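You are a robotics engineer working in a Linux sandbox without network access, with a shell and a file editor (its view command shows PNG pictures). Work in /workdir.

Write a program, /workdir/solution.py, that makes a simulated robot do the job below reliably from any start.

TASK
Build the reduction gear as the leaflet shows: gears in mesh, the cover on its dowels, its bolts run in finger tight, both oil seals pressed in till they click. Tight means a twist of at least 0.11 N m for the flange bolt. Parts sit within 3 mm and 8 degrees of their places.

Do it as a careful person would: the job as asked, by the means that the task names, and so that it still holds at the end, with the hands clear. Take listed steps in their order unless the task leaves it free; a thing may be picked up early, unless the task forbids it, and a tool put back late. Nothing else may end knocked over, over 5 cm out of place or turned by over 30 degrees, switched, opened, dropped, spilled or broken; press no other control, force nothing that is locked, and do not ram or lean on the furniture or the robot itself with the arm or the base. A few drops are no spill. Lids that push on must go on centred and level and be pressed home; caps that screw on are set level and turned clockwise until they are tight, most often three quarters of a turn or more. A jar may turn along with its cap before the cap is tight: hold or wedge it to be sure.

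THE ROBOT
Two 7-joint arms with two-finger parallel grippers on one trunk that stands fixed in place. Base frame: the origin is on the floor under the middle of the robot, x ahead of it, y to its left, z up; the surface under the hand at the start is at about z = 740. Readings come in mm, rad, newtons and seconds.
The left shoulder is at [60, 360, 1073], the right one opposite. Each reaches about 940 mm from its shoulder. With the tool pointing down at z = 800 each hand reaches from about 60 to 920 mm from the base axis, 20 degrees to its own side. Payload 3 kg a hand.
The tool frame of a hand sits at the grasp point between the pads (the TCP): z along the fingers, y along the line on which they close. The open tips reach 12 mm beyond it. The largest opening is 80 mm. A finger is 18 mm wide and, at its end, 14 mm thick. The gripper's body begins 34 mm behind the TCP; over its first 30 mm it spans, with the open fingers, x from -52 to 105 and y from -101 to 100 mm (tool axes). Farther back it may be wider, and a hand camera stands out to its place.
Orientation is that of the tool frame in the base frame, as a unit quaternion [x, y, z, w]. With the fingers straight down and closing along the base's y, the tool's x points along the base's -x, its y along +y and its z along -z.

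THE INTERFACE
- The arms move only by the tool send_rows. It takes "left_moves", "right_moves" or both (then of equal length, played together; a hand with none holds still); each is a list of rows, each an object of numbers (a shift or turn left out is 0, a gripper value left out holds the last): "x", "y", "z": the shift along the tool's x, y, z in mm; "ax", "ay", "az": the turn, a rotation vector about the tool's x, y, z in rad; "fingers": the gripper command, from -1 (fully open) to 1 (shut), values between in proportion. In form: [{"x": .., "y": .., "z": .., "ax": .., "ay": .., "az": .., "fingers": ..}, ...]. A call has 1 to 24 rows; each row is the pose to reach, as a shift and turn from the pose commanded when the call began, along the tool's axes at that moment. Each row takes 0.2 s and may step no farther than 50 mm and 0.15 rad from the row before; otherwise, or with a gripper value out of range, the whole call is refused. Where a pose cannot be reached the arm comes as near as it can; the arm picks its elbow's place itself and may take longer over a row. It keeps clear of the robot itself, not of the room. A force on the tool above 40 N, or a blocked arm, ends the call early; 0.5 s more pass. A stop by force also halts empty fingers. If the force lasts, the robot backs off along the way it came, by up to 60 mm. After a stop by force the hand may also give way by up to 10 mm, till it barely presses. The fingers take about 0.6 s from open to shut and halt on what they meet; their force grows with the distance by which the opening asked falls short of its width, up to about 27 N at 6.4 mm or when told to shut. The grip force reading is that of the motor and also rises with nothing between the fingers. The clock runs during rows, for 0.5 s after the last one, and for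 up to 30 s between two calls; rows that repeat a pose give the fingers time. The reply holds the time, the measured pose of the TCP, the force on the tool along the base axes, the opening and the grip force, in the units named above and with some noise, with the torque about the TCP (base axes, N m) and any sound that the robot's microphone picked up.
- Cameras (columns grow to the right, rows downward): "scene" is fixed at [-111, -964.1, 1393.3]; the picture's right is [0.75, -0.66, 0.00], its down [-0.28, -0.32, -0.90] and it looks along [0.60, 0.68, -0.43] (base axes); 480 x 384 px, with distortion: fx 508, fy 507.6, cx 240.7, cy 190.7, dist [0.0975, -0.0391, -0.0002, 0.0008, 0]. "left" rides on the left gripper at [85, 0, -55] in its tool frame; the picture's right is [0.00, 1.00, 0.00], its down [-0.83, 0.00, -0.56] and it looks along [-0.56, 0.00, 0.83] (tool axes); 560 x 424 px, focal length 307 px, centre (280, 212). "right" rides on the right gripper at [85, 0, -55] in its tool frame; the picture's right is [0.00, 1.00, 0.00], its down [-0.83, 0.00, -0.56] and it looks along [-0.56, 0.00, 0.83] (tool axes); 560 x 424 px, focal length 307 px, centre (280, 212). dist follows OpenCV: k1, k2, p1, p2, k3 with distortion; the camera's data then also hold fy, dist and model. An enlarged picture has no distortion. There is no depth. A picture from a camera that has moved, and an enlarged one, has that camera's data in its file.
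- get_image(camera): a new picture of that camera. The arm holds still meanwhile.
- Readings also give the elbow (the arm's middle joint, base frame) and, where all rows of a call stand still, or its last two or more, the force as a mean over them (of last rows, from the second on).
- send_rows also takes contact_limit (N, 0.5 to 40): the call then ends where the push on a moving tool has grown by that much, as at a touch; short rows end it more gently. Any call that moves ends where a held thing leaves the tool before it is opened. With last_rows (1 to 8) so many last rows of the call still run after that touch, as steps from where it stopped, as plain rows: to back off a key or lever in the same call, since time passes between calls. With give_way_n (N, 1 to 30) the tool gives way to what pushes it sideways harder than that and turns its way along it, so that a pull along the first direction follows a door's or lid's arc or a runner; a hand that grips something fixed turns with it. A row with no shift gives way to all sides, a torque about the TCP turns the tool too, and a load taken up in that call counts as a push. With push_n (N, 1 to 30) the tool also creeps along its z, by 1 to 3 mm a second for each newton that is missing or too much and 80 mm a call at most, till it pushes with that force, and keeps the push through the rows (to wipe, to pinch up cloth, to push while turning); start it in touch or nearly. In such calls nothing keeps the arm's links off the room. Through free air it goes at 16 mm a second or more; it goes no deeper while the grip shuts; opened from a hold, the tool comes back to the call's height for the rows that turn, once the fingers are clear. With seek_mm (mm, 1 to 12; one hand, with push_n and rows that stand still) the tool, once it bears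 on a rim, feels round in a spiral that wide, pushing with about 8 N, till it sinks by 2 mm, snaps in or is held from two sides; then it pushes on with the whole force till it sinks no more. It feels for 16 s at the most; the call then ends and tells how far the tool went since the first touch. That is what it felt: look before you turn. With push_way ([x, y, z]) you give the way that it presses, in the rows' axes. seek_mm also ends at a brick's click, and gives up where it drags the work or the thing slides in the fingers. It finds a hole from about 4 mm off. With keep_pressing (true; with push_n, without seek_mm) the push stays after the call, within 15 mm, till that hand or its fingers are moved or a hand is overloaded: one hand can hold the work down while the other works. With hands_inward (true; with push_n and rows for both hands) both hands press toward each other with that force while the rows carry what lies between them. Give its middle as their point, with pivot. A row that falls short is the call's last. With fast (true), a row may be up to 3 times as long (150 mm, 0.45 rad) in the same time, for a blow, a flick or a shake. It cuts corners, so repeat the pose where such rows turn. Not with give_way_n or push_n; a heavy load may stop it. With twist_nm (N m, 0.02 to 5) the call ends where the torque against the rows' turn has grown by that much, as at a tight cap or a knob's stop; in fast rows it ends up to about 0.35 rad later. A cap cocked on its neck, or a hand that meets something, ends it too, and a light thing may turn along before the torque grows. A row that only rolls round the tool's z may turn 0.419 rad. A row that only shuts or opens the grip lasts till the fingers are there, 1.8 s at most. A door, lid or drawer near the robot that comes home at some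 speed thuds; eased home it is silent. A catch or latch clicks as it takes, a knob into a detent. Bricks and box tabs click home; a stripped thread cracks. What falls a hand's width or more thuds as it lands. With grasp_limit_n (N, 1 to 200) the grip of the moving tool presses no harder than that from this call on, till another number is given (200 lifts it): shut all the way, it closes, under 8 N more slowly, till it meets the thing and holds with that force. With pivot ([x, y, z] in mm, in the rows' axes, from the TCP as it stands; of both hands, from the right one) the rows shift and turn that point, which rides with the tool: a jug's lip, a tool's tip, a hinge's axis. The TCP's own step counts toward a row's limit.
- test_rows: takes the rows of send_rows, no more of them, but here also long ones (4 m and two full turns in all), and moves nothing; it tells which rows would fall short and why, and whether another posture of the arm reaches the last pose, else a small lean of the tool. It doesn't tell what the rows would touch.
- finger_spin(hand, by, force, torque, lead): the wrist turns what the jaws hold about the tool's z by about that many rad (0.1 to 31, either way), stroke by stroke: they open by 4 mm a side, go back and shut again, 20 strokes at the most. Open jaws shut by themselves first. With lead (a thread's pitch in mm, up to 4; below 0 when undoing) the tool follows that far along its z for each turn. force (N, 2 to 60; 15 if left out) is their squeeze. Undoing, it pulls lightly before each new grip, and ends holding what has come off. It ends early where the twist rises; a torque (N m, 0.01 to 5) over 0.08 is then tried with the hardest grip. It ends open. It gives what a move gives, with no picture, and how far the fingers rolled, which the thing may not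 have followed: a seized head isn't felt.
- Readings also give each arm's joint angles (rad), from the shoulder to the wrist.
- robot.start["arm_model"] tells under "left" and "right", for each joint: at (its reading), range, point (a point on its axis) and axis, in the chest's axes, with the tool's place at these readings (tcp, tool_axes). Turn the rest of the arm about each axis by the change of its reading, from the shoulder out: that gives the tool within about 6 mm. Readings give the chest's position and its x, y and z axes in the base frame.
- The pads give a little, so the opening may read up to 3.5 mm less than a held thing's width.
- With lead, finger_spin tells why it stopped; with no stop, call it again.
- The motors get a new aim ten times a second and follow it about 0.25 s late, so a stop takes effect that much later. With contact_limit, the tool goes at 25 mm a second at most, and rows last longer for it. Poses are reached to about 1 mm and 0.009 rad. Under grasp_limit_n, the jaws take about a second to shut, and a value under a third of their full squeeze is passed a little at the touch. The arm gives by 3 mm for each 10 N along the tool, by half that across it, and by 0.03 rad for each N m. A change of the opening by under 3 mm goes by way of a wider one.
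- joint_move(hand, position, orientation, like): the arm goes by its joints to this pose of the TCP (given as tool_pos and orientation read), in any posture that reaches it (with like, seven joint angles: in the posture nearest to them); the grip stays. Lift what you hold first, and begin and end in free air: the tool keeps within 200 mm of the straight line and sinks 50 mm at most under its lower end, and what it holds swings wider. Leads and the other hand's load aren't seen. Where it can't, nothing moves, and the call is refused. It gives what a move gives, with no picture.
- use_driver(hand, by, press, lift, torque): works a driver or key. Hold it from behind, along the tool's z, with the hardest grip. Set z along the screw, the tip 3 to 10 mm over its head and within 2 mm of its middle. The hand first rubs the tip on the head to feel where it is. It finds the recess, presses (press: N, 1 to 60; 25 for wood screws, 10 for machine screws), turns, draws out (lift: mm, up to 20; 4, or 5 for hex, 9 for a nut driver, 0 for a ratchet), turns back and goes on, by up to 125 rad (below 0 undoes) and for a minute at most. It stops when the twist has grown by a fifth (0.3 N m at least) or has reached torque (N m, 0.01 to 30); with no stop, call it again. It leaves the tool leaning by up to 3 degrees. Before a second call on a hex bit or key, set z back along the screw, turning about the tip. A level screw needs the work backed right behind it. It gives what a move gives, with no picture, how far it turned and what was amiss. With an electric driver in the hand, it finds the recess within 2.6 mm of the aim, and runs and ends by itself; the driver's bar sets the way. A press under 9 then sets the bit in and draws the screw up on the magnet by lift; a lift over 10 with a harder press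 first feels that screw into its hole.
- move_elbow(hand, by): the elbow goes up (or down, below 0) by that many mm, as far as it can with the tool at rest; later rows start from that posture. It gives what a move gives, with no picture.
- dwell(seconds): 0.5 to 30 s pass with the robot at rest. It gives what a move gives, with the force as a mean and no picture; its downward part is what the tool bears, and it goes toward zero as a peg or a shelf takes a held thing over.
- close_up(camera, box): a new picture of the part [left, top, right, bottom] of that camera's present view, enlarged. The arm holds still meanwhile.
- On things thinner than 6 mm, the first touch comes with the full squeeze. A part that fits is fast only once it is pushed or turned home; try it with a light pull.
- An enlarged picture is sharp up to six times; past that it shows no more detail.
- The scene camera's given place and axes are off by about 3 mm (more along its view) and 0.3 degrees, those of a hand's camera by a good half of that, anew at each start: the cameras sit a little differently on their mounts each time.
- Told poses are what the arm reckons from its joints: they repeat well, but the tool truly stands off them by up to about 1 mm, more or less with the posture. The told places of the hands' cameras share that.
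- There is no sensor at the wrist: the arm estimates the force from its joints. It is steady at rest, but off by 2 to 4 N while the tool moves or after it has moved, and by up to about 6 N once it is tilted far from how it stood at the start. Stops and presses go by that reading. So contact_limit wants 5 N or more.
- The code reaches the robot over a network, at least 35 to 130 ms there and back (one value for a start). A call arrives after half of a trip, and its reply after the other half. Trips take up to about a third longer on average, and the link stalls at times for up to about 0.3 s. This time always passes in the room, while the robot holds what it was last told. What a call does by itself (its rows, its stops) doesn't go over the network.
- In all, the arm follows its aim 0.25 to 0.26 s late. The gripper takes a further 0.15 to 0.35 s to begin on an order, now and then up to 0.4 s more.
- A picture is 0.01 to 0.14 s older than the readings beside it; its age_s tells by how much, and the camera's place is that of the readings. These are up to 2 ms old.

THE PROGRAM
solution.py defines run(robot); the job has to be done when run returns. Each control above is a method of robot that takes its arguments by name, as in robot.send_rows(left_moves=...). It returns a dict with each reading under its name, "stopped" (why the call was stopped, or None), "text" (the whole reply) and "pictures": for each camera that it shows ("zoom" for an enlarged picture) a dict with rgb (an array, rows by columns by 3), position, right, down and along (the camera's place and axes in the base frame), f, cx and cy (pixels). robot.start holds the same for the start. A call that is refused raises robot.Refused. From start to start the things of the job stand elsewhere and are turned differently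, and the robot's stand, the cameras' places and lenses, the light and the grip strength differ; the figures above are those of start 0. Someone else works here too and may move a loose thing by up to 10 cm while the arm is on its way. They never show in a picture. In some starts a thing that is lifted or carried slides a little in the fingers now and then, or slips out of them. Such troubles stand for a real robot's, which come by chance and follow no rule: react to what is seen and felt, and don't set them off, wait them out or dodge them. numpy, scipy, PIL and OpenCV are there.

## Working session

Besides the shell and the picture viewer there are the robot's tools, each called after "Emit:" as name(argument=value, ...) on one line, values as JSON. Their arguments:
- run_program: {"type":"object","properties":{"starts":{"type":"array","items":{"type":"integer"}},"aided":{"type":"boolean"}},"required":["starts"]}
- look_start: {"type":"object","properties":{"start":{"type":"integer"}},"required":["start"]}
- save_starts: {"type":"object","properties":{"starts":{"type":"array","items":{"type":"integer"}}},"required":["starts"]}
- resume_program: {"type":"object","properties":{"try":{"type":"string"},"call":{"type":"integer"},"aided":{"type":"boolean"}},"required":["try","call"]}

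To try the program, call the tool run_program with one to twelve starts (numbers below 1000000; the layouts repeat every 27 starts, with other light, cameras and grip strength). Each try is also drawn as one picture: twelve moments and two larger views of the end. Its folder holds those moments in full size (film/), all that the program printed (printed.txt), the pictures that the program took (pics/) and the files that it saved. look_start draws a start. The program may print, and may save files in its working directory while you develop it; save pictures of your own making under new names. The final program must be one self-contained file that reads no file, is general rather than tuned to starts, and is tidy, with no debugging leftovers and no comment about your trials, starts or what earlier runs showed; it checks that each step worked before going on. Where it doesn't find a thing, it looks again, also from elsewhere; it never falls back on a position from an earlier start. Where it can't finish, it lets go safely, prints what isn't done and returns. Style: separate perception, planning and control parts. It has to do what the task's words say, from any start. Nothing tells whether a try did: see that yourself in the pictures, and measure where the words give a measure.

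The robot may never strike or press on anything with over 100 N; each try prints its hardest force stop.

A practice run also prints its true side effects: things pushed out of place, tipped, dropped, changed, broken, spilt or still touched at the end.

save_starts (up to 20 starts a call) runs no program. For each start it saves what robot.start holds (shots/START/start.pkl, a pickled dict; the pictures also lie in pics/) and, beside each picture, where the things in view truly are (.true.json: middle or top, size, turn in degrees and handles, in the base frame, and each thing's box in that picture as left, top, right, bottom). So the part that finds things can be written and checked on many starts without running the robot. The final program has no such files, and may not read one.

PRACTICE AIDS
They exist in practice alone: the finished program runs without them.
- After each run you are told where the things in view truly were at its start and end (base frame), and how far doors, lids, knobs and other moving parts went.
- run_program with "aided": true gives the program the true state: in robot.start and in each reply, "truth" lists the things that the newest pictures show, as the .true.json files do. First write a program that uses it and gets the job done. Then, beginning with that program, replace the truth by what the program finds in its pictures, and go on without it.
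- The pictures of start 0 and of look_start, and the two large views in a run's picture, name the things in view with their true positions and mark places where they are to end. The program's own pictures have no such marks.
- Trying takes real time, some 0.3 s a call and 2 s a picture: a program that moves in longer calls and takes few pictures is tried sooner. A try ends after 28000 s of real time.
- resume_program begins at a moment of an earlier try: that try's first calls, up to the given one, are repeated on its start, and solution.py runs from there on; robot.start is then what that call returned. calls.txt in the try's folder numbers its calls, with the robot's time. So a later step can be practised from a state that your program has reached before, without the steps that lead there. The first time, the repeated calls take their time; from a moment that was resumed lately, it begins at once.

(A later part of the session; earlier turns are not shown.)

```bash
cd /workdir; cat src/a_*.py src/b_*.py src/c_*.py
```

```text
"""Builds the two-stage reduction gear of the leaflet with two arms.

The file has five parts: geometry, the shapes of the parts, perception, planning, control,
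and the job that uses them. Lengths are in mm, angles in degrees unless a name says rad.
A pose is a 4x4 matrix; a part's own frame sits in the middle of its foot, with z up its axis.
"""
import re
from collections import Counter
from contextlib import suppress
from dataclasses import dataclass, field, replace
from functools import cached_property, lru_cache
from itertools import islice, product

import cv2
import numpy as np
from scipy.optimize import least_squares
from scipy.spatial.transform import Rotation

# ======================================================================================
# Geometry
# ======================================================================================

UP = np.array([0.0, 0.0, 1.0])


def pose(position=(0, 0, 0), rotation=None):
    result = np.eye(4)
    result[:3, 3] = position
    if rotation is not None:
        result[:3, :3] = rotation
    return result


def turn(vector_rad):
    return Rotation.from_rotvec(vector_rad).as_matrix()


def turn_of(rotation):
    return Rotation.from_matrix(rotation).as_rotvec()


def about_z(angle):
    return turn(UP * np.radians(angle))


def upright(position, yaw=0.0):
    return pose(position, about_z(yaw))


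def inverse(frame):
    return pose(-frame[:3, :3].T @ frame[:3, 3], frame[:3, :3].T)


def apply(frame, points):
    return np.asarray(points, float) @ frame[:3, :3].T + frame[:3, 3]


def shifted(frame, by):
    return pose(frame[:3, 3] + by, frame[:3, :3])


def turned(frame, rotation, pivot):
    """The frame after a rotation, given in the outer axes, about the point pivot."""
    return pose(pivot + rotation @ (frame[:3, 3] - pivot), rotation @ frame[:3, :3])


def unit(vectors):
    vectors = np.asarray(vectors, float)
    return vectors / np.maximum(np.linalg.norm(vectors, axis=-1, keepdims=True), 1e-12)


def wrap(angle, period=360.0):
    return (angle + period / 2) % period - period / 2


def heading(vector):
    return float(np.degrees(np.arctan2(vector[1], vector[0])))


def yaw_of(frame):
    return heading(frame[:3, 0])


def tilt_of(frame):
    return float(np.degrees(np.arccos(np.clip(frame[2, 2], -1, 1))))


def lies(frame):
    return tilt_of(frame) > 45


def level(angle):
    return np.array([np.cos(np.radians(angle)), np.sin(np.radians(angle)), 0.0])


def swing(start, end):
    """The shortest rotation that takes the direction start to the direction end."""
    axis = np.cross(unit(start), unit(end))
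    return turn(unit(axis) * np.arctan2(np.linalg.norm(axis), unit(start) @ unit(end)))


def levelled(frame):
    """The frame, turned about its origin till its axis is plumb or, if it lies, level."""
    axis = level(heading(frame[:3, 2])) if lies(frame) else UP
    return turned(frame, swing(frame[:3, 2], axis), frame[:3, 3])


def apart(a, b):
    """The level distance of two points."""
    return float(np.hypot(a[0] - b[0], a[1] - b[1]))


def corners_of(low, high):
    return np.array([(x, y, z) for x in (low[0], high[0]) for y in (low[1], high[1]) for z in (low[2], high[2])])


def span(reach, step):
    count = int(round(reach / step))
    return np.arange(-count, count + 1) * step


# ======================================================================================
# Shapes
# ======================================================================================

EDGE_STEP = 1.0
SKIN = 0.2


@dataclass
class Block:
    """An upright box with rounded corners and no bottom: the room that a thing takes up."""
    half: tuple
    radius: float
    top: float
    at: tuple = (0.0, 0.0)

    @property
    def bounds(self):
        return (*np.subtract(self.at, self.half), 0), (*np.add(self.at, self.half), self.top)

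    def outside(self, xy):
        """The level distance from its outline, below 0 within it."""
        excess = np.abs(xy - self.at) - self.half + self.radius
        return np.linalg.norm(np.maximum(excess, 0), axis=-1) + np.minimum(excess.max(axis=-1), 0) - self.radius

    def distance(self, points):
        side, above = self.outside(points[..., :2]), points[..., 2] - self.top
        return np.hypot(np.maximum(side, 0), np.maximum(above, 0)) + np.minimum(np.maximum(side, above), 0)


def disc(radius, top, at=(0.0, 0.0)):
    return Block((radius, radius), radius, top, tuple(at))


class Region:
    """A flat region with holes that answers which points lie well inside it."""

    CELL = 0.1

    def __init__(self, outline, holes=()):
        self.low = np.min(outline, axis=0) - 1.0
        size = np.ceil((np.max(outline, axis=0) + 1.0 - self.low) / self.CELL).astype(int)
        mask = np.zeros(size[::-1], np.uint8)
        for polygon, value in [(outline, 1)] + [(hole, 0) for hole in holes]:
            cv2.fillPoly(mask, [np.round((polygon - self.low) / self.CELL).astype(np.int32)], value)
        self.mask = cv2.distanceTransform(mask, cv2.DIST_L2, 3) * self.CELL > SKIN + self.CELL

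    def holds(self, u, v):
        column = np.clip((u - self.low[0]) / self.CELL + 0.5, 0, self.mask.shape[1] - 1)
        row = np.clip((v - self.low[1]) / self.CELL + 0.5, 0, self.mask.shape[0] - 1)
        return self.mask[row.astype(int), column.astype(int)]


def line_edge(start, end, step=EDGE_STEP):
    start, end = np.asarray(start, float), np.asarray(end, float)
    count = max(1, int(round(np.linalg.norm(end - start) / step)))
    shares = (np.arange(count)[:, None] + 0.5) / count
    return np.hstack([start + shares * (end - start), np.tile(unit(end - start), (count, 1))])


def ring_edge(at, radius, height):
    count = max(24, int(2 * np.pi * radius / EDGE_STEP))
    angle = (np.arange(count) + 0.5) * 2 * np.pi / count
    cos, sin = np.cos(angle), np.sin(angle)
    return np.stack([at[0] + radius * cos, at[1] + radius * sin, np.full(count, height),
                     -sin, cos, np.zeros(count)], axis=1)


class Lathe:
    """A turned solid. Its profile lists (radius, height) up the outside and down the bore;
    a corner with a third entry of 0 shows no edge."""

    def __init__(self, profile, at=(0.0, 0.0)):
        self.at = np.array(at, float)
        self.profile = np.array([corner[:2] for corner in profile], float)
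        self.marked = [len(corner) == 2 and corner[0] > 0 for corner in profile]
        section = self.profile.copy()
        section[section[:, 0] == 0, 0] = -1.0
        self.region = Region(section)
        radius, heights = self.profile[:, 0].max(), self.profile[:, 1]
        self.bounds = np.array([[*(self.at - radius), heights.min()],
                                [*(self.at + radius), heights.max()]])
        steps = {z for r, z in self.profile if r > self.profile[heights > z, 0].max(initial=-1) + 1.6}
        self.blocks = [disc(self.profile[heights >= z - 2, 0].max(), z, at) for z in sorted(steps)]

    def holds(self, points):
        radius = np.hypot(points[..., 0] - self.at[0], points[..., 1] - self.at[1])
        return self.region.holds(radius, points[..., 2])

    def edges(self, eye):
        found = [ring_edge(self.at, *corner)
                 for corner, marked in zip(self.profile, self.marked) if marked]
        toward = eye[:2] - self.at
        for (r0, z0), (r1, z1) in zip(self.profile[:-1], self.profile[1:]):
            if r0 == r1 and z1 - z0 > 2 and 0 < r0 < 0.8 * np.linalg.norm(toward):
                spread = np.degrees(np.arccos(r0 / np.linalg.norm(toward)))
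                for side in (-spread, spread):
                    x, y = self.at + r0 * level(heading(toward) + side)[:2]
                    found.append(line_edge((x, y, z0), (x, y, z1)))
        return found


class Prism:
    """An upright solid with a polygon for its outline, and perhaps one for a bore."""

    def __init__(self, outline, low, high, bore=None, rims=None, posts=True):
        polygons = [outline] + ([] if bore is None else [bore])
        self.region = Region(outline, polygons[1:])
        self.bounds = np.array([[*outline.min(axis=0), low], [*outline.max(axis=0), high]])
        half = np.ptp(outline, axis=0) / 2
        round_one = disc(np.linalg.norm(outline, axis=1).max(), high)
        self.blocks = [round_one if half[1] < 1.3 * half[0] else Block(half, half[0], high, self.bounds[0, :2] + half)]
        self.lines = []
        for polygon in polygons:
            for a, b in zip(polygon, np.roll(polygon, -1, axis=0)):
                self.lines += [line_edge((*a, z), (*b, z))
                               for z in ((low, high) if rims is None else rims)]
                if posts:
                    self.lines.append(line_edge((*a, low), (*a, high), EDGE_STEP / 2))

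    def holds(self, points):
        low, high = self.bounds[:, 2]
        return ((points[..., 2] > low + SKIN) & (points[..., 2] < high - SKIN)
                & self.region.holds(points[..., 0], points[..., 1]))

    def edges(self, eye):
        return self.lines


class Shape:
    """A part made of solids. period is the turn about its axis after which it looks the same
    (0 for a round part), and tone names its colour."""

    def __init__(self, name, solids, period=0.0, tone="grey"):
        self.name, self.solids, self.period, self.tone = name, solids, period, tone
        bounds = np.array([solid.bounds for solid in solids])
        self.low, self.high = bounds[:, 0].min(axis=0), bounds[:, 1].max(axis=0)
        self.height = self.high[2]
        self.radius = np.abs(bounds[:, :, :2]).max()
        self.middle = UP * self.height / 2
        self.blocks = [block for solid in solids for block in solid.blocks]

    @cached_property
    def body(self):
        """Some points spread through its material."""
        points = np.random.default_rng(0).uniform(self.low, self.high, (400, 3))
        return points[np.any([solid.holds(points) for solid in self.solids], axis=0)][:20]

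    def resting(self, place, frame):
        """The pose with the frame's attitude in which it rests on a level top, its middle over place."""
        rotation = levelled(frame)[:3, :3]
        middle = place + (self.radius * UP if lies(frame) else self.middle)
        return pose(middle - rotation @ self.middle, rotation)

    def hides(self, points, eye):
        """Which of the points it hides from the eye; all is in its own frame."""
        rays = unit(eye - points)
        safe = np.where(np.abs(rays) < 1e-9, 1e-9, rays)
        hidden = np.zeros(len(points), bool)
        for solid in self.solids:
            walls = (solid.bounds[:, None, :] - points) / safe
            enter = np.maximum(walls.min(axis=0).max(axis=1), 0.0)
            leave = walls.max(axis=0).min(axis=1)
            crossing = np.flatnonzero((leave > enter) & ~hidden)
            if len(crossing):
                length = (leave - enter)[crossing, None]
                shares = np.linspace(0, 1, int(np.clip(length.max() / 0.3, 8, 80))) ** 1.5
                along = enter[crossing, None] + length * shares
                samples = points[crossing, None] + along[..., None] * rays[crossing, None]
                hidden[crossing] = solid.holds(samples).any(axis=1)
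        return hidden

    def edges(self, eye):
        """Points and directions of the edges that show from the eye."""
        edges = np.vstack([edge for solid in self.solids for edge in solid.edges(eye)])
        edges = edges[~self.hides(edges[:, :3], eye)]
        return edges[:, :3], edges[:, 3:]


@dataclass(eq=False)
class Furniture:
    """Something that only stands about; a rack has slots, each with the shape that it holds."""
    name: str
    blocks: list
    slots: tuple = ()


def hexagon(across_flats, first_corner=30.0):
    radius = across_flats / np.sqrt(3)
    return np.array([radius * level(first_corner + 60 * k)[:2] for k in range(6)])


def cogs(count, flank):
    """The outline of a gear with a tooth on the x axis; flank lists (radius, half thickness)."""
    tooth = [(r, -w) for r, w in flank] + [(r, w) for r, w in flank[::-1]]
    return np.array([r * level(360 * k / count + np.degrees(w / r))[:2]
                     for k in range(count) for r, w in tooth])


def hull_of_discs(discs):
    points = np.vstack([ring_edge(at, radius, 0)[::3, :2] for at, radius in discs])
    return cv2.convexHull(points.astype(np.float32))[:, 0].astype(float)


TABLE = 740.0
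BASE_HEIGHT = 24.0
POCKET_DEPTH = 5.0

# Places on the housing's base, seen from its middle pocket, with z = 0 on its face.
AXES = {"input": (0.0, 38.3), "middle": (0.0, 0.0), "output": (0.0, -38.3)}
DOWEL_HOLES = {"left": (0.0, 71.5), "near": (-44.0, -20.0)}
BOLT_HOLES = {"right": (0.0, -82.3), "near": (-37.5, 30.0), "far": (37.5, 30.0)}
GEAR_TEETH, PINION_TEETH = 26, 12

GEAR_OUTLINE = cogs(GEAR_TEETH, [(23.5, 1.75), (26.0, 1.3), (27.8, 0.5)])
PINION_OUTLINE = cogs(PINION_TEETH, [(9.5, 1.3), (12.0, 1.3), (13.8, 0.45)])

BASE = Shape("base", [Lathe([(r + 0.5, -3, 0), (r + 1.5, -1, 0), (r + 0.5, 0, 0), (r, 0), (r, -3, 0)], at)
                      for places, r in ((AXES, 16.1), (DOWEL_HOLES, 4.05), (BOLT_HOLES, 4.05))
                      for at in places.values()], 360)
SLAB = Shape("face of the base", [Prism(hull_of_discs([((0, -20), 65), ((0, 20), 65)]), -BASE_HEIGHT, 0)])
BEARING = Shape("bearing", [Lathe([
    (15.3, 0, 0), (16, 0.8), (16, 9.25), (15.3, 10), (13.15, 9.25), (8.85, 9.25), (6.85, 10),
    (6.15, 9.25), (6.15, 0.8), (6.85, 0, 0)])])
GEAR = Shape("gear", [
    Prism(GEAR_OUTLINE, 0, 12, rims=[12], posts=False),
    Prism(hull_of_discs([((0, 0), 10.7)]), 12, 15, hexagon(14.4, 0), rims=[15], posts=False)], 180)
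SLEEVE = Shape("sleeve", [Lathe([
    (8.9, 0.5), (8.9, 14.5), (8.5, 15), (6.65, 15), (6.25, 14.5), (6.25, 0.5)])], tone="brass")
SEAL = Shape("seal", [Lathe([
    (12.2, 0, 0), (13, 0.8), (13, 9.2), (12.2, 10), (7.45, 10), (6.6, 9.2), (6.6, 0.8)])], tone="red")
DOWEL = Shape("dowel", [Lathe([(0, 0), (3, 0, 0), (4, 1.5), (4, 26.5), (3, 28), (0, 28)])])
BOLT = Shape("bolt", [
    Lathe([(0, 0), (3, 0, 0), (3.7, 1), (3.7, 58, 0), (8.6, 58, 0), (8.6, 59.2), (8.55, 60.2), (0, 60.2)]),
    Prism(hexagon(13), 60.2, 70, rims=[70])], 60)
JOURNAL = [(0, 0), (4.5, 0, 0), (6, 2), (6, 10, 0)]
OUTPUT_SHAFT = Shape("output shaft", [
    Lathe(JOURNAL + [(10, 10), (10, 12.5), (6, 12.5, 0), (6, 25.5), (6, 85.8), (4.45, 87.8), (0, 87.8)]),
    Prism(hexagon(14, 0), 12.5, 22.5, rims=[12.5])], 60)
SHORT_PINION = Shape("short pinion shaft", [
    Lathe(JOURNAL + [(8, 10, 0), (8, 24.5, 0), (9.4, 24.5, 0), (9.4, 27.5), (6, 27.5, 0), (6, 41.2),
                     (6, 50.8), (4.45, 52.8), (0, 52.8)]),
    Prism(PINION_OUTLINE, 12.5, 24.5, posts=False),
    Prism(hexagon(14, 15), 27.5, 38)], 60)
LONG_PINION = Shape("long pinion shaft", [
    Lathe(JOURNAL + [(8.1, 10), (8.1, 42.5), (6, 42.5), (6, 85.8), (4.45, 87.8), (0, 87.8)]),
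    Prism(PINION_OUTLINE, 27.5, 39.5, posts=False)], 30)
COVER = Shape("cover", [
    Prism(hull_of_discs([(AXES["input"], 24.5), (AXES["middle"], 35), (AXES["output"], 35)]),
          0, 52, rims=[52], posts=False),
    Lathe([(0, 52), (14, 52, 0), (14, 70.9), (13, 71.9, 0), (0, 71.9)]),
    *[Lathe([(17.4, 52, 0), (17.4, 60.45), (13.28, 60.45), (13.28, 56.5, 0), (7.2, 56.5), (7.2, 52, 0)], AXES[axis])
      for axis in ("input", "output")],
    *[Lathe([(9.35, 0, 0), (9.35, 52), (4.55, 52), (4.55, 0, 0)], at) for at in BOLT_HOLES.values()],
    *[Lathe([(9.4, 0, 0), (9.4, 13.4), (4.35, 13.4), (4.35, 0, 0)], at) for at in DOWEL_HOLES.values()]], 360)
TEETH = {GEAR: GEAR_TEETH, SHORT_PINION: PINION_TEETH, LONG_PINION: PINION_TEETH}
HEX_CORNER = {OUTPUT_SHAFT: 0.0, SHORT_PINION: 15.0}
FLATS = {GEAR: Shape("bore of the gear", [Prism(hexagon(14.4, 0), 12, 15, rims=[15], posts=False)], 60),
         SHORT_PINION: Shape("flats of the pinion", [SHORT_PINION.solids[2], Lathe([(0, 38), (6, 38, 0), (6, 51.8, 0), (0, 51.8)])], 60)}

FIXTURE = Furniture("fixture", [Block((84.5, 117.5), 5, 10.5)])
MOUNT = Furniture("base and its clamps", [
    Block((50, 60), 35, 0), Block((22, 90), 22, 0, (0, -5)),
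    Block((15, 10), 3, 9, (-62, 2)), Block((15, 10), 3, 9, (60, -21))])
SHAFT_RACK = Furniture("shaft rack", [Block((25.5, 95.5), 4, 14)],
                       ((LONG_PINION, 62), (OUTPUT_SHAFT, 0), (SHORT_PINION, -62)))
BOLT_RACK = Furniture("bolt rack", [Block((22, 70), 4, 34)], ((BOLT, 48), (BOLT, 0), (BOLT, -48)))
DOWEL_RACK = Furniture("dowel rack", [Block((20, 40), 4, 12.5)], ((DOWEL, 22), (DOWEL, -22)))
RACKS = (BOLT_RACK, DOWEL_RACK, SHAFT_RACK)
RACK_FLOOR = 4.0
LEAFLET = Furniture("leaflet", [Block((100, 215), 0, top, (100 + 0.55 * (top - 20), 0)) for top in range(20, 290, 20)])


def finger_boxes(gap, margin=0.0):
    """The two fingers as boxes (low corner, high corner) in the tool's frame."""
    boxes = [np.sort([(-half_x, side * (gap / 2 + inner), back), (half_x, side * (gap / 2 + outer), front)], axis=0)
             for half_x, inner, outer, back, front in ((9, 0, 14.5, -6, 12), (10.5, 6, 20.5, -16, -6), (11.5, 7, 26.5, -34, -16))
             for side in (-1, 1)]
    return [box + np.array([[-margin], [margin]]) for box in boxes]
```

```bash
cd /workdir; cat src/d_*.py
```

```text
# ======================================================================================
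# Perception: pictures and edge fitting
# ======================================================================================

_SIN, _COS = np.sin(np.radians(34.2)), np.cos(np.radians(34.2))
CAMERA_MOUNT = pose((85, 0, -55), np.array([[0, -_COS, -_SIN], [1, 0, 0], [0, -_SIN, _COS]]))
PICTURE_SIZE = np.array([560.0, 424.0])
PICTURE_FOCAL = 307.4
EDGE_CONTRAST = 2.0
DIRECTIONS = 8


def sample(image, pixels):
    pixels = np.asarray(pixels, np.float32)
    flat = pixels.reshape(-1, pixels.shape[-2], 2)
    values = cv2.remap(image, flat, None, cv2.INTER_LINEAR, borderValue=0)
    return values.reshape(pixels.shape[:-1] + image.shape[2:])


def ramp(values, low, high):
    return np.clip((values - low) / (high - low), 0, 1)


def saturate(squared_slope, contrast=EDGE_CONTRAST):
    return squared_slope / (squared_slope + contrast ** 2)


def sheen(warmth):
    """The table's own warmth at each pixel: it grows smoothly toward the reflection of a lamp."""
    small = cv2.resize(warmth, None, fx=0.25, fy=0.25, interpolation=cv2.INTER_AREA)
    ground = np.zeros_like(small)
    for _ in range(8):
        bare = cv2.erode((small < ground + 0.05).astype(np.float32), np.ones((3, 3)))
        ground = cv2.GaussianBlur(small * bare, (0, 0), 6) / (cv2.GaussianBlur(bare, (0, 0), 6) + 0.003)
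    return cv2.resize(ground, warmth.shape[::-1])


class View:
    """One picture of a hand camera, with the poses of the camera and the tool."""

    def __init__(self, picture, correction=np.eye(4), gap=80.0):
        axes = np.array([picture["right"], picture["down"], picture["along"]], float).T
        self.told = pose(picture["position"], Rotation.from_matrix(axes).as_matrix())
        self.tool = self.told @ inverse(CAMERA_MOUNT)
        self.camera = self.told @ correction
        self.gap = gap
        self.rgb = np.asarray(picture["rgb"])
        self.focal = float(picture["f"])
        self.centre = np.array([picture["cx"], picture["cy"]]) - 0.5
        self.size = np.array(self.rgb.shape[1::-1])
        self._slopes, self._maps = {}, {}

    @property
    def eye(self):
        return self.camera[:3, 3]

    def project(self, points):
        local = (points - self.eye) @ self.camera[:3, :3]
        return self.centre + self.focal * local[..., :2] / np.maximum(local[..., 2:], 1.0)

    def on_plane(self, pixels, height):
        flat = (np.asarray(pixels, float) - self.centre) / self.focal
        rays = np.concatenate([flat, np.ones_like(flat[..., :1])], axis=-1) @ self.camera[:3, :3].T
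        return self.eye + rays * (height - self.eye[2]) / rays[..., 2:]

    def scale(self, point):
        """Pixels per mm at the point."""
        return self.focal / max((point - self.eye) @ self.camera[:3, 2], 1.0)

    def contains(self, pixels, border=4):
        return np.all((pixels > border) & (pixels < self.size - 1 - border), axis=-1)

    @cached_property
    def tones(self):
        """How surely each pixel has each tone. Hues count from the table's, which shade leaves alone."""
        red, green, blue = np.moveaxis(np.log(cv2.GaussianBlur(self.rgb.astype(np.float32), (0, 0), 0.7) + 5), -1, 0)
        warmth, tint = red - blue, green - (red + blue) / 2
        bare = warmth < np.percentile(warmth, 10) + 0.08
        warmth, tint = warmth - np.median(warmth[bare]), tint - np.median(tint[bare])
        thing, warm = ramp(warmth - sheen(warmth), 0.05, 0.11), ramp(warmth, 0.58, 0.66)
        return {"table": 1 - thing, "thing": thing, "grey": thing * (1 - ramp(warmth, 0.36, 0.44)),
                "cream": ramp(warmth, 0.29, 0.35) * (1 - warm), "copper": warm * ramp(tint, -0.1, -0.06),
                "brass": ramp(warmth, 0.4, 0.52) * ramp(tint, 0.01, 0.05), "red": warm * ramp(-tint, 0.04, 0.08)}

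    @cached_property
    def free_pixels(self):
        """A mask of the pixels that the open fingers leave free."""
        mask = np.ones(self.rgb.shape[:2], np.float32)
        for low, high in finger_boxes(self.gap, 1.5):
            corners = self.project(apply(self.tool, corners_of(low, high)))
            cv2.fillConvexPoly(mask, cv2.convexHull(np.round(corners).astype(np.int32)), 0)
        return mask

    def covers(self, point, radius):
        """Whether a thing of that radius at the point would show whole."""
        return bool(sample(self.free_pixels, self.project(point + ring_edge((0, 0), radius, 0)[::5, :3])).min() > 0.99)

    def normals(self, points, directions):
        along = unit(self.project(points + 0.1 * directions) - self.project(points))
        return np.stack([along[..., 1], -along[..., 0]], axis=-1)

    def slopes(self, blur=1.1):
        """The structure tensor (xx, xy, yy) of the picture, with its dark tones lifted."""
        if blur not in self._slopes:
            tones = (255 * (self.rgb / 255.0) ** 0.7).astype(np.float32)
            smooth = cv2.GaussianBlur(tones, (0, 0), blur)
            dx, dy = (cv2.Sobel(smooth, cv2.CV_32F, *order, scale=0.125) for order in ((1, 0), (0, 1)))
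            self._slopes[blur] = np.stack([(a * b).mean(axis=2) for a, b in ((dx, dx), (dx, dy), (dy, dy))], axis=-1)
        return self._slopes[blur]

    def edge_maps(self, slack):
        """For each direction of an edge's normal, how surely one lies within slack pixels."""
        if slack not in self._maps:
            xx, xy, yy = np.moveaxis(self.slopes(), -1, 0)
            maps = []
            for angle in np.arange(DIRECTIONS) * np.pi / DIRECTIONS:
                cos, sin = np.float32(np.cos(angle)), np.float32(np.sin(angle))
                across = np.maximum(xx * cos * cos + 2 * xy * cos * sin + yy * sin * sin, 0)
                sureness = saturate(across) * (across / (xx + yy + 1e-6)) ** 4
                if slack:
                    disc = cv2.getStructuringElement(cv2.MORPH_ELLIPSE, (2 * slack + 1,) * 2)
                    sureness = cv2.GaussianBlur(cv2.dilate(sureness, disc), (0, 0), 0.5 * slack + 0.3)
                maps.append(np.pad(sureness[1:-1, 1:-1], 1))
            self._maps[slack] = np.array(maps)
        return self._maps[slack]

    def nearest_edges(self, pixels, normals, reach):
        """For each pixel, how far along its normal the likeliest edge lies, and how sure it is."""
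        offsets = span(reach + 0.5, 0.5)
        tensor = sample(self.slopes(), pixels[:, None] + offsets[:, None] * normals[:, None])
        xx, xy, yy = np.moveaxis(tensor, -1, 0)
        nx, ny = normals[:, :1], normals[:, 1:]
        across = np.maximum(xx * nx * nx + 2 * xy * nx * ny + yy * ny * ny, 0)
        sureness = (saturate(across) * (across / (xx + yy + 1e-6)) ** 3)[:, 1:-1]
        slope = np.sqrt(across)
        sureness *= (slope[:, 1:-1] >= slope[:, :-2]) & (slope[:, 1:-1] > slope[:, 2:])
        merit = sureness * slope[:, 1:-1] ** 0.3 * np.exp(-(offsets[1:-1] / reach) ** 2)
        rows, best = np.arange(len(pixels)), merit.argmax(axis=1)
        weights = slope[rows[:, None], np.clip(best[:, None] + np.arange(-1, 4), 0, len(offsets) - 1)]
        weights = weights - weights.min(axis=1, keepdims=True) + 1e-9
        fine = (weights @ np.arange(-2, 3)) / weights.sum(axis=1)
        return offsets[best + 1] + 0.5 * fine, sureness[rows, best]


def finger_shadow(view, points):
    """Which of the points the fingers hide from the camera."""
    to_tool = inverse(view.tool)
    local, eye = apply(to_tool, points), apply(to_tool, view.eye)
    rays = np.where(np.abs(eye - local) < 1e-9, 1e-9, eye - local)
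    hidden = np.zeros(len(points), bool)
    for box in finger_boxes(view.gap, 0.5):
        walls = (box[:, None, :] - local) / rays
        enter, leave = walls.min(axis=0).max(axis=1), walls.max(axis=0).min(axis=1)
        hidden |= leave > np.maximum(enter, 0)
    return hidden


def visible_edges(view, shape, frame, others=()):
    """The edges of the shape at that pose which show in the view, in the shape's frame."""
    points, directions = shape.edges(apply(inverse(frame), view.eye))
    outer = apply(frame, points)
    sight = unit(outer - view.eye)
    shown = view.contains(view.project(outer)) & ~finger_shadow(view, outer)
    shown &= np.abs(np.sum(sight * (directions @ frame[:3, :3].T), axis=1)) < 0.98
    for other, place in others:
        to_other = inverse(place)
        shown[shown] = ~other.hides(apply(to_other, outer[shown]), apply(to_other, view.eye))
    return points[shown], directions[shown]


def edge_scores(view, points, directions, frames, slack, count=250):
    """For each of the poses, the mean sureness that the edges lie where it puts them."""
    pick = np.unique(np.linspace(0, len(points) - 1, count).astype(int))
    points, directions, maps = points[pick], directions[pick], view.edge_maps(slack)
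    scores = []
    for chunk in np.array_split(frames, len(frames) // 1000 + 1):
        rotations = chunk[:, :3, :3].transpose(0, 2, 1)
        outer = points @ rotations + chunk[:, None, :3, 3]
        pixels = np.clip(view.project(outer) + 0.5, 0, view.size - 1).astype(int)
        normals = view.normals(outer, directions @ rotations)
        bins = np.round(np.arctan2(normals[..., 1], normals[..., 0]) * DIRECTIONS / np.pi)
        scores.append(maps[bins.astype(int) % DIRECTIONS, pixels[..., 1], pixels[..., 0]].mean(axis=1))
    return np.concatenate(scores)


@dataclass
class Fit:
    """A pose of a shape, and the share of its edges that the pictures bear out."""
    frame: np.ndarray
    score: float


@dataclass
class Belief:
    """What is known of a pose beforehand: the spread of the shift of the point pivot (mm) and
    of the turn about it (degrees), along the columns of axes."""
    frame: np.ndarray
    shift: tuple
    twist: tuple
    pivot: np.ndarray = field(default_factory=lambda: np.zeros(3))
    axes: np.ndarray = field(default_factory=lambda: np.eye(3))


def refine(views, shape, frame, belief, others=(), reaches=(6, 4, 3, 2, 2, 2)):
    """Moves the pose till the shape's edges lie on those of the pictures."""
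    spread = np.concatenate([belief.shift, np.radians(belief.twist)])
    whiten = np.kron(np.eye(2), belief.axes.T) / spread[:, None]
    edges, score = [], 0.0
    for index, reach in enumerate(reaches):
        if index in (0, 3):
            edges = [visible_edges(view, shape, frame, others) for view in views]
        pivot = apply(frame, belief.pivot)
        drift = np.concatenate([pivot - apply(belief.frame, belief.pivot),
                                turn_of(frame[:3, :3] @ belief.frame[:3, :3].T)])
        normal, pull = whiten.T @ whiten, -whiten.T @ whiten @ drift
        support = []
        for view, (points, directions) in zip(views, edges):
            if len(points) < 12:
                continue
            outer = apply(frame, points)
            pixels = view.project(outer)
            normals = view.normals(outer, directions @ frame[:3, :3].T)
            offsets, sureness = view.nearest_edges(pixels, normals, reach)
            lever = np.stack([np.sum((view.project(outer + 0.01 * axis) - pixels) * normals, axis=1)
                              for axis in np.eye(3)], axis=1) / 0.01
            rows = np.hstack([lever, np.cross(outer - pivot, lever)])
            weights = sureness / (1 + (offsets / (0.5 * reach)) ** 2) * min(1.0, 100 / len(points))
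            normal += rows.T @ (rows * weights[:, None])
            pull += rows.T @ (offsets * weights)
            support.append(sureness * np.exp(-(offsets / 2.0) ** 2))
        if not support:
            return Fit(frame, 0.0)
        step = np.linalg.solve(normal, pull)
        frame = shifted(turned(frame, turn(step[3:]), pivot), step[:3])
        score = float(np.concatenate(support).mean())
    return Fit(frame, score)


def best_fit(views, shape, frames, step, belief, others=(), tries=3):
    """Scores the poses, which lie about step mm apart, and refines the best few of them."""
    frames = np.asarray(frames)
    scores = np.zeros(len(frames))
    for view in views:
        points, directions = visible_edges(view, shape, belief.frame, others)
        if len(points) >= 12:
            slack = int(0.4 * step * view.scale(apply(belief.frame, belief.pivot)))
            scores += edge_scores(view, points, directions, frames, slack)
    marks = np.array([[0, 0, 0, 1], [0, 0, shape.height, 1], [shape.radius * bool(shape.period), 0, 0, 1]]).T
    places = (frames @ marks)[:, :3]
    fits = []
    while len(fits) < tries and scores.max() > 0:
        best = scores.argmax()
        fits.append(refine(views, shape, frames[best], belief, others))
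        scores[np.linalg.norm(places - places[best], axis=1).max(axis=1) < 2.5 * step] = 0
    return max(fits, key=lambda fit: fit.score, default=Fit(belief.frame, 0.0))


def level_shifts(reach, step):
    return np.array([(x, y, 0) for x in span(reach, step) for y in span(reach, step) if np.hypot(x, y) <= reach + step / 2])


def spread_out(frames, shifts):
    """Each of the frames at each of the shifts."""
    poses = np.repeat(frames, len(shifts), axis=0)
    poses[:, :3, 3] += np.tile(shifts, (len(frames), 1))
    return poses


def level_poses(frame, reach, step, yaws=(0.0,)):
    """Poses round the given one, shifted on a level grid and turned about its axis."""
    return spread_out([frame @ upright((0, 0, 0), yaw) for yaw in yaws], level_shifts(reach, step))


def box_points(shape, frame, margin=0.0):
    """Points round the shape at that pose, to frame a picture of it."""
    low, high = shape.low - margin, shape.high + margin
    if shape.period < 360:
        return apply(frame, np.vstack([ring_edge((0, 0), high[0], z)[::4, :3] for z in (low[2], high[2])]))
    return apply(frame, corners_of(low, high))


def picture_box(camera, points):
    """The part of the camera's view to enlarge so that it shows the points."""
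    local = apply(inverse(camera), points)
    pixels = np.clip(PICTURE_SIZE / 2 + PICTURE_FOCAL * local[:, :2] / np.maximum(local[:, 2:], 1.0), 0, PICTURE_SIZE)
    low, high = pixels.min(axis=0), pixels.max(axis=0)
    half = np.clip(((high - low) / PICTURE_SIZE).max(), 1 / 5.95, 1.0) * PICTURE_SIZE / 2
    middle = np.clip((low + high) / 2, half, PICTURE_SIZE - half)
    return [float(value) for value in (*(middle - half), *(middle + half))]


def calibrate(views, base):
    """Finds how the camera truly sits on its mount from views of the base, whose pose is known
    roughly. Returns the camera's correction and the base's pose, or None."""
    belief = Belief(base, (9, 9, 5), (1, 1, 4))
    fits = [best_fit([view], BASE, level_poses(base, 9, 1, span(3, 1)), 1, belief) for view in views]
    seen = [(view.told, inverse(view.camera) @ fit.frame) for view, fit in zip(views, fits) if fit.score > 0.5]
    if len(seen) < 3:
        return None

    def unpack(x):
        return pose(x[:3], turn(np.radians(x[3:6]))), base @ upright(x[6:9], x[9])

    def misfit(x):
        correction, place = unpack(x)
        errors = [x[:6] / (2, 2, 2, 0.3, 0.3, 0.3), [(place[2, 3] - TABLE - BASE_HEIGHT) / 0.6]]
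        for told, relative in seen:
            error = inverse(place) @ told @ correction @ relative
            errors += [error[:3, 3] / (0.2, 0.2, 0.3), turn_of(error[:3, :3]) / (0.005, 0.005, 0.0007)]
        return np.concatenate(errors)

    return unpack(least_squares(misfit, np.zeros(10)).x)
```

```bash
cd /workdir; cat src/e_*.py
```

```text
# ======================================================================================
# Perception: finding things on the table
# ======================================================================================

PLAN_LOW, PLAN_HIGH = np.array([460.0, -660.0]), np.array([1100.0, 660.0])


class Plan:
    """The views laid onto a level plane, as one map for each tone. Where any view shows the
    table, nothing else can be."""

    UNSEEN = 0.4

    def __init__(self, views, height, cell, names):
        rim = np.vstack([view.on_plane(view.size * [(0, 0), (0, 1), (1, 0), (1, 1)], height)[:, :2] for view in views])
        xs, ys = (np.arange(low, high, cell) for low, high in zip(np.maximum(rim.min(axis=0), PLAN_LOW),
                                                                   np.minimum(rim.max(axis=0), PLAN_HIGH)))
        self.points = np.stack(np.meshgrid(xs, ys, [height], indexing="ij"), axis=-1)[:, :, 0]
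        self.maps = {name: np.full(self.points.shape[:2], -1, np.float32) for name in ("table", *names)}
        for view in views:
            pixels = view.project(self.points)
            seen = sample(view.free_pixels, pixels) > 0.99
            for name, values in self.maps.items():
                np.maximum(values, sample(view.tones[name], pixels), out=values, where=seen)
        bare = self.maps["table"]
        self.maps = {name: np.where(bare < 0, self.UNSEEN, bare if name == "table" else np.minimum(values, 1 - bare))
                     for name, values in self.maps.items()}


@dataclass
class Pattern:
    """How a thing looks from above, in the plane at that height over the table. Each mark is a
    tone with a test of the thing's own (x, y) that tells where the tone must be."""
    height: float
    marks: list
    reach: float
    yaws: tuple = (0.0,)
    cell: float = 1.0

    def matches(self, views):
        """Poses on the table with their scores, the best first."""
        plan = Plan(views, TABLE + self.height, self.cell, [tone for tone, _ in self.marks])
        steps = span(self.reach, self.cell)
        grid = np.stack(np.meshgrid(steps, steps, indexing="ij"), axis=-1)
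        scores = np.ones((len(self.yaws), *plan.points.shape[:2]), np.float32)
        for score, yaw in zip(scores, self.yaws):
            for tone, covers in self.marks:
                kernel = covers(grid @ about_z(yaw)[:2, :2]).astype(np.float32)
                score *= cv2.filter2D(plan.maps[tone], -1, kernel / kernel.sum(), borderType=cv2.BORDER_REPLICATE)
        best = cv2.GaussianBlur(scores.max(axis=0), (0, 0), 1.0)
        peaks = np.argwhere((best > 0.3) & (best == cv2.dilate(best, np.ones((15, 15)))))
        found = [Fit(upright((*plan.points[i, j, :2], TABLE), self.yaws[scores[:, i, j].argmax()]), float(best[i, j]))
                 for i, j in peaks]
        return sorted(found, key=lambda fit: -fit.score)


def band(block, inner, outer):
    return lambda xy: (block.outside(xy) >= inner) & (block.outside(xy) <= outer)


def strip(x_range, y_range):
    return lambda xy: ((xy[..., 0] > x_range[0]) & (xy[..., 0] < x_range[1])
                       & (np.abs(xy[..., 1]) >= y_range[0]) & (np.abs(xy[..., 1]) < y_range[1]))


def ring_pattern(height, tone, radii, ground, ground_radii):
    centre = disc(0, 0)
    return Pattern(height, [(tone, band(centre, *radii)), (ground, band(centre, *ground_radii))], ground_radii[1])


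def slab_pattern(block, tone):
    x, y = block.half
    marks = [(tone, band(block, -9, -1)), ("table", band(block, 2, 8)), ("table", strip((-x, x), (y + 2, y + 9)))]
    return Pattern(block.top, marks, np.hypot(x, y) + 9, tuple(span(90, 3)[1:]), 2.5)


PATTERNS = {
    BEARING: ring_pattern(6, "grey", (8, 15.5), "table", (20, 24)),
    GEAR: ring_pattern(8, "grey", (13, 26), "table", (32, 37)),
    SEAL: ring_pattern(7, "red", (7.5, 12.5), "table", (17, 21)),
    SLEEVE: ring_pattern(12, "brass", (6.5, 8.5), "table", (16, 21)),
    COVER: ring_pattern(73, "brass", (0, 4.5), "grey", (8, 12)),
    FIXTURE: slab_pattern(FIXTURE.blocks[0], "copper"),
    **{rack: slab_pattern(rack.blocks[0], "cream") for rack in RACKS},
    LEAFLET: Pattern(0, [("thing", strip((2, 30), (0, 205))), ("table", strip((-12, -3), (0, 205))),
                         ("table", strip((-10, 6), (216, 236)))], 240, tuple(span(45, 3)), 3.0)}


def spot(views, shape, least=0.7):
    """Where small things of that shape show in any one of the views, the surest first."""
    matches = sorted((fit for view in views for fit in PATTERNS[shape].matches([view])), key=lambda fit: -fit.score)
    found = []
    for fit in matches:
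        if fit.score > least and all(apart(fit.frame[:3, 3], other.frame[:3, 3]) > 1.6 * shape.radius for other in found):
            found.append(fit)
    return found


def find_base(views):
    """The pose of the housing's base, roughly, or None."""
    for plate in PATTERNS[FIXTURE].matches(views)[:1]:
        view = min(views, key=lambda view: apart(view.eye, plate.frame[:3, 3]))
        guesses = [plate.frame @ upright((0, 0, BASE_HEIGHT), yaw) for yaw in (0, 180)]
        fits = [best_fit([view], BASE, level_poses(guess, 14, 2, span(4, 2)), 2, Belief(guess, (9, 9, 1), (0.2, 0.2, 5)))
                for guess in guesses]
        best = max(fits, key=lambda fit: fit.score)
        if best.score > 0.5:
            return upright((*best.frame[:2, 3], TABLE + BASE_HEIGHT), yaw_of(best.frame))
    return None


def find_racks(views):
    """The poses of the racks that show, by kind; the y axis of each points to the robot's left."""
    found = {}
    for rack in RACKS:
        for fit in PATTERNS[rack].matches(views):
            taken = [other.blocks[0].outside(apply(inverse(frame), fit.frame[:3, 3])[:2]) < 10 for other, frame in found.items()]
            if fit.score > 0.5 and not any(taken):
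                found[rack] = fit.frame
                break
    return found


def find_leaflet(views, base):
    behind = [fit for fit in PATTERNS[LEAFLET].matches(views) if fit.frame[0, 3] > base[0, 3] + 70]
    return behind[0].frame if behind else None


def find_cover(views):
    """The cover's pose, from its brass plug and its bosses, or None."""
    for plug in spot(views, COVER)[:2]:
        view = min(views, key=lambda view: apart(view.eye, plug.frame[:3, 3]))
        belief = Belief(plug.frame, (5, 5, 1), (0.3, 0.3, 1000), pivot=UP * COVER.height)
        fit = best_fit([view], COVER, level_poses(plug.frame, 4, 2, np.arange(0, 360, 3)), 2, belief, tries=4)
        if fit.score > 0.4:
            return fit.frame
    return None


def match_flats(view, shape, frame, others=()):
    """Teeth look the same after each pitch: turns the pose by as many as make its hexagon fit."""
    if shape not in FLATS:
        return frame
    belief = Belief(frame, (0.2, 0.2, 0.2), (0.01, 0.01, 1000), UP * FLATS[shape].height)
    flats = best_fit([view], FLATS[shape], level_poses(frame, 0, 1, np.arange(0, 60, 3)), 0.5, belief, others)
    pitches = np.arange(TEETH[shape]) * 360 / TEETH[shape]
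    return frame @ upright((0, 0, 0), pitches[np.argmin(np.abs(wrap(yaw_of(frame) + pitches - yaw_of(flats.frame), 60)))])


def fit_standing(view, shape, frame):
    """Fits a part that stands upright near the pose, seen from straight above."""
    belief = Belief(frame, (8, 8, 0.4), (0.3, 0.3, 1000 if shape.period else 0.01), pivot=UP * shape.height)
    yaws = span(4, 1) if shape is COVER else np.arange(0, max(shape.period, 1), 2.0)
    coarse = best_fit([view], shape, level_poses(frame, 8, 1, yaws[::2]), 1, belief, tries=4)
    frame = upright(apply(coarse.frame, belief.pivot) - belief.pivot, yaw_of(coarse.frame))
    fine = best_fit([view], shape, level_poses(frame, 0.5 if shape.period else 1.5, 0.5, yaws), 0.5, belief)
    return max(coarse, fine, key=lambda fit: fit.score)


def resting_attitudes(shape):
    """The ways in which a part that fell comes to rest: upright, or on its side if it is slim."""
    pitch = 360 / TEETH[shape] if shape in TEETH else shape.period
    attitudes = [upright((0, 0, 0), yaw) for yaw in np.arange(0, max(pitch, 1), max(100 / shape.radius, 3))]
    if shape.height > 1.5 * shape.radius:
        attitudes += [pose(rotation=swing(UP, level(angle))) for angle in np.arange(0, 360, min(400 / shape.height, 12))]
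    return attitudes


def match_resting(view, shape, places, step, count):
    """The likeliest poses of a part that rests on one of the places, which lie about step mm apart."""
    middle, tone = places.mean(axis=0), view.tones[shape.tone] * view.free_pixels
    slack, fits = round(0.5 * step * view.scale(middle)), []
    for attitude in resting_attitudes(shape):
        model = shape.resting(middle, attitude)
        filled = sample(tone, view.project(apply(model, shape.body) + (places - middle)[:, None])).mean(axis=1)
        frames = spread_out([model], (places - middle)[filled > 0.6])
        if len(frames):
            points, directions = shape.edges(apply(inverse(model), view.eye))
            scores = filled[filled > 0.6] * edge_scores(view, points, directions, frames, slack, 90)
            fits += [Fit(frames[index], scores[index]) for index in np.argsort(-scores)[:60]]
    return distinct(fits, shape, 4 * step)[:count]


def distinct(fits, shape, distance):
    """The fits, the best first, without those whose ends both lie near a better one's."""
    kept, ends = [], []
    for fit in sorted(fits, key=lambda fit: -fit.score):
        own = apply(fit.frame, [(0, 0, 0), 2 * shape.middle])
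        if not ends or np.linalg.norm(np.array(ends) - own, axis=2).max(axis=1).min() > distance:
            kept.append(fit)
            ends.append(own)
    return kept


def find_strays(views, shape, onto_tops):
    """Poses at which a part that fell may rest, the likeliest first. onto_tops sets points down
    on whatever is known to be under them."""
    grid = np.array([(x, y, TABLE) for x in np.arange(510, 1000, 2.0) for y in np.arange(-640, 640, 2.0)])
    places, fits = onto_tops(grid), []
    for view in views:
        tinged = cv2.dilate(cv2.erode(view.tones[shape.tone], np.ones((3, 3))), np.ones((21, 21)))
        likely = sample(tinged * view.free_pixels, view.project(places).reshape(-1, 640, 2)).ravel() > 0.5
        likely &= places[:, 2] < TABLE + 100
        if likely.any():
            fits += match_resting(view, shape, places[likely], 2, 8)
    checked = []
    for guess in distinct(fits, shape, 8)[:20]:
        showing = [view for view in views if view.covers(apply(guess.frame, shape.middle), 10)]
        checked.append(refine(showing, shape, guess.frame, Belief(guess.frame, (5, 5, 8), (10, 10, 10), shape.middle)))
    return distinct(checked, shape, 12)


def fit_stray(views, shape, frame):
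    """Fits a part that rests near the pose, at any height and tilt, in two close views."""
    middle = apply(frame, shape.middle)
    ground = middle - (shape.radius * UP if lies(frame) else shape.middle)
    guesses = [frame] + [fit.frame for fit in match_resting(views[0], shape, ground + level_shifts(21, 1.5), 1.5, 3)]
    fits = []
    for guess in guesses:
        middle = apply(guess, shape.middle)
        tilted = [turned(guess, turn(np.radians(tilt)), middle) for tilt in level_shifts(24, 8)]
        shifts = np.vstack([level_shifts(2, 2) + depth * unit(middle - views[0].eye) for depth in span(24, 2)])
        belief = Belief(guess, (15, 15, 15), (20, 20, 20), shape.middle)
        fits.append(best_fit(views, shape, spread_out(tilted, shifts), 2, belief))
    best = max(fits, key=lambda fit: fit.score)
    return refine(views, shape, best.frame, Belief(best.frame, (5, 5, 5), (10, 10, 10), shape.middle))


def fit_held(view, shape, held, grip_height, spin):
    """Fits a part between the fingers: where it was gripped, unless the picture clearly shows that
    it slid down or swung about the pads. spin is how far its yaw may be off; held and the result
    are in the tool's frame."""
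    frame, closing = view.tool @ held, view.tool[:3, 1]
    pivot, axes = UP * grip_height, np.array([np.cross(closing, UP), closing, UP]).T
    spins, spin = (span(spin, 2), spin) if shape.period else ([0], 0.01)
    still = refine([view], shape, frame, Belief(frame, (0.2, 0.4, 0.4), (0.5, 0.3, spin), pivot, axes), reaches=(4, 3, 2, 2, 2))
    swung = [turned(frame @ upright((0, 0, 0), yaw), turn(closing * np.radians(tilt)), apply(frame, pivot))
             for tilt in span(9, 1.5) for yaw in spins]
    guesses = spread_out(swung, np.outer(np.arange(-8, 2.1, 1), UP))
    slid = best_fit([view], shape, guesses, 1, Belief(frame, (0.7, 0.4, 3), (1, 4, spin), pivot, axes))
    fit = slid if slid.score > still.score + 0.06 else still
    return Fit(inverse(view.tool) @ fit.frame, fit.score)


def fit_seated(view, shape, frame, heights, others):
    """Fits a part on the axis of the pose, at one of the heights over it and at any yaw."""
    yaws = span(6 if shape.period > 60 else shape.period / 2, 2)
    guesses = spread_out([frame @ upright((0, 0, 0), yaw) for yaw in yaws], np.outer(heights, UP))
    fit = best_fit([view], shape, guesses, 1, Belief(frame, (0.2, 0.2, 5), (1, 1, 100 if shape.period else 0.01)), others)
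    return fit if shape is GEAR else Fit(match_flats(view, shape, fit.frame, others), fit.score)


def fit_bolt(view, frame, others):
    """Fits the head of a bolt that is run in some way from the pose; returns the pose under it."""
    head = UP * 65
    guesses = spread_out([frame @ upright((0, 0, 0), yaw) for yaw in span(30, 3)], np.outer(np.arange(-8, 3, 1.0), UP))
    fit = best_fit([view], BOLT, guesses, 1, Belief(frame, (0.5, 0.5, 5), (0.3, 0.3, 100), head), others)
    return Fit(upright(apply(fit.frame, head) - head, yaw_of(fit.frame)), fit.score)
```

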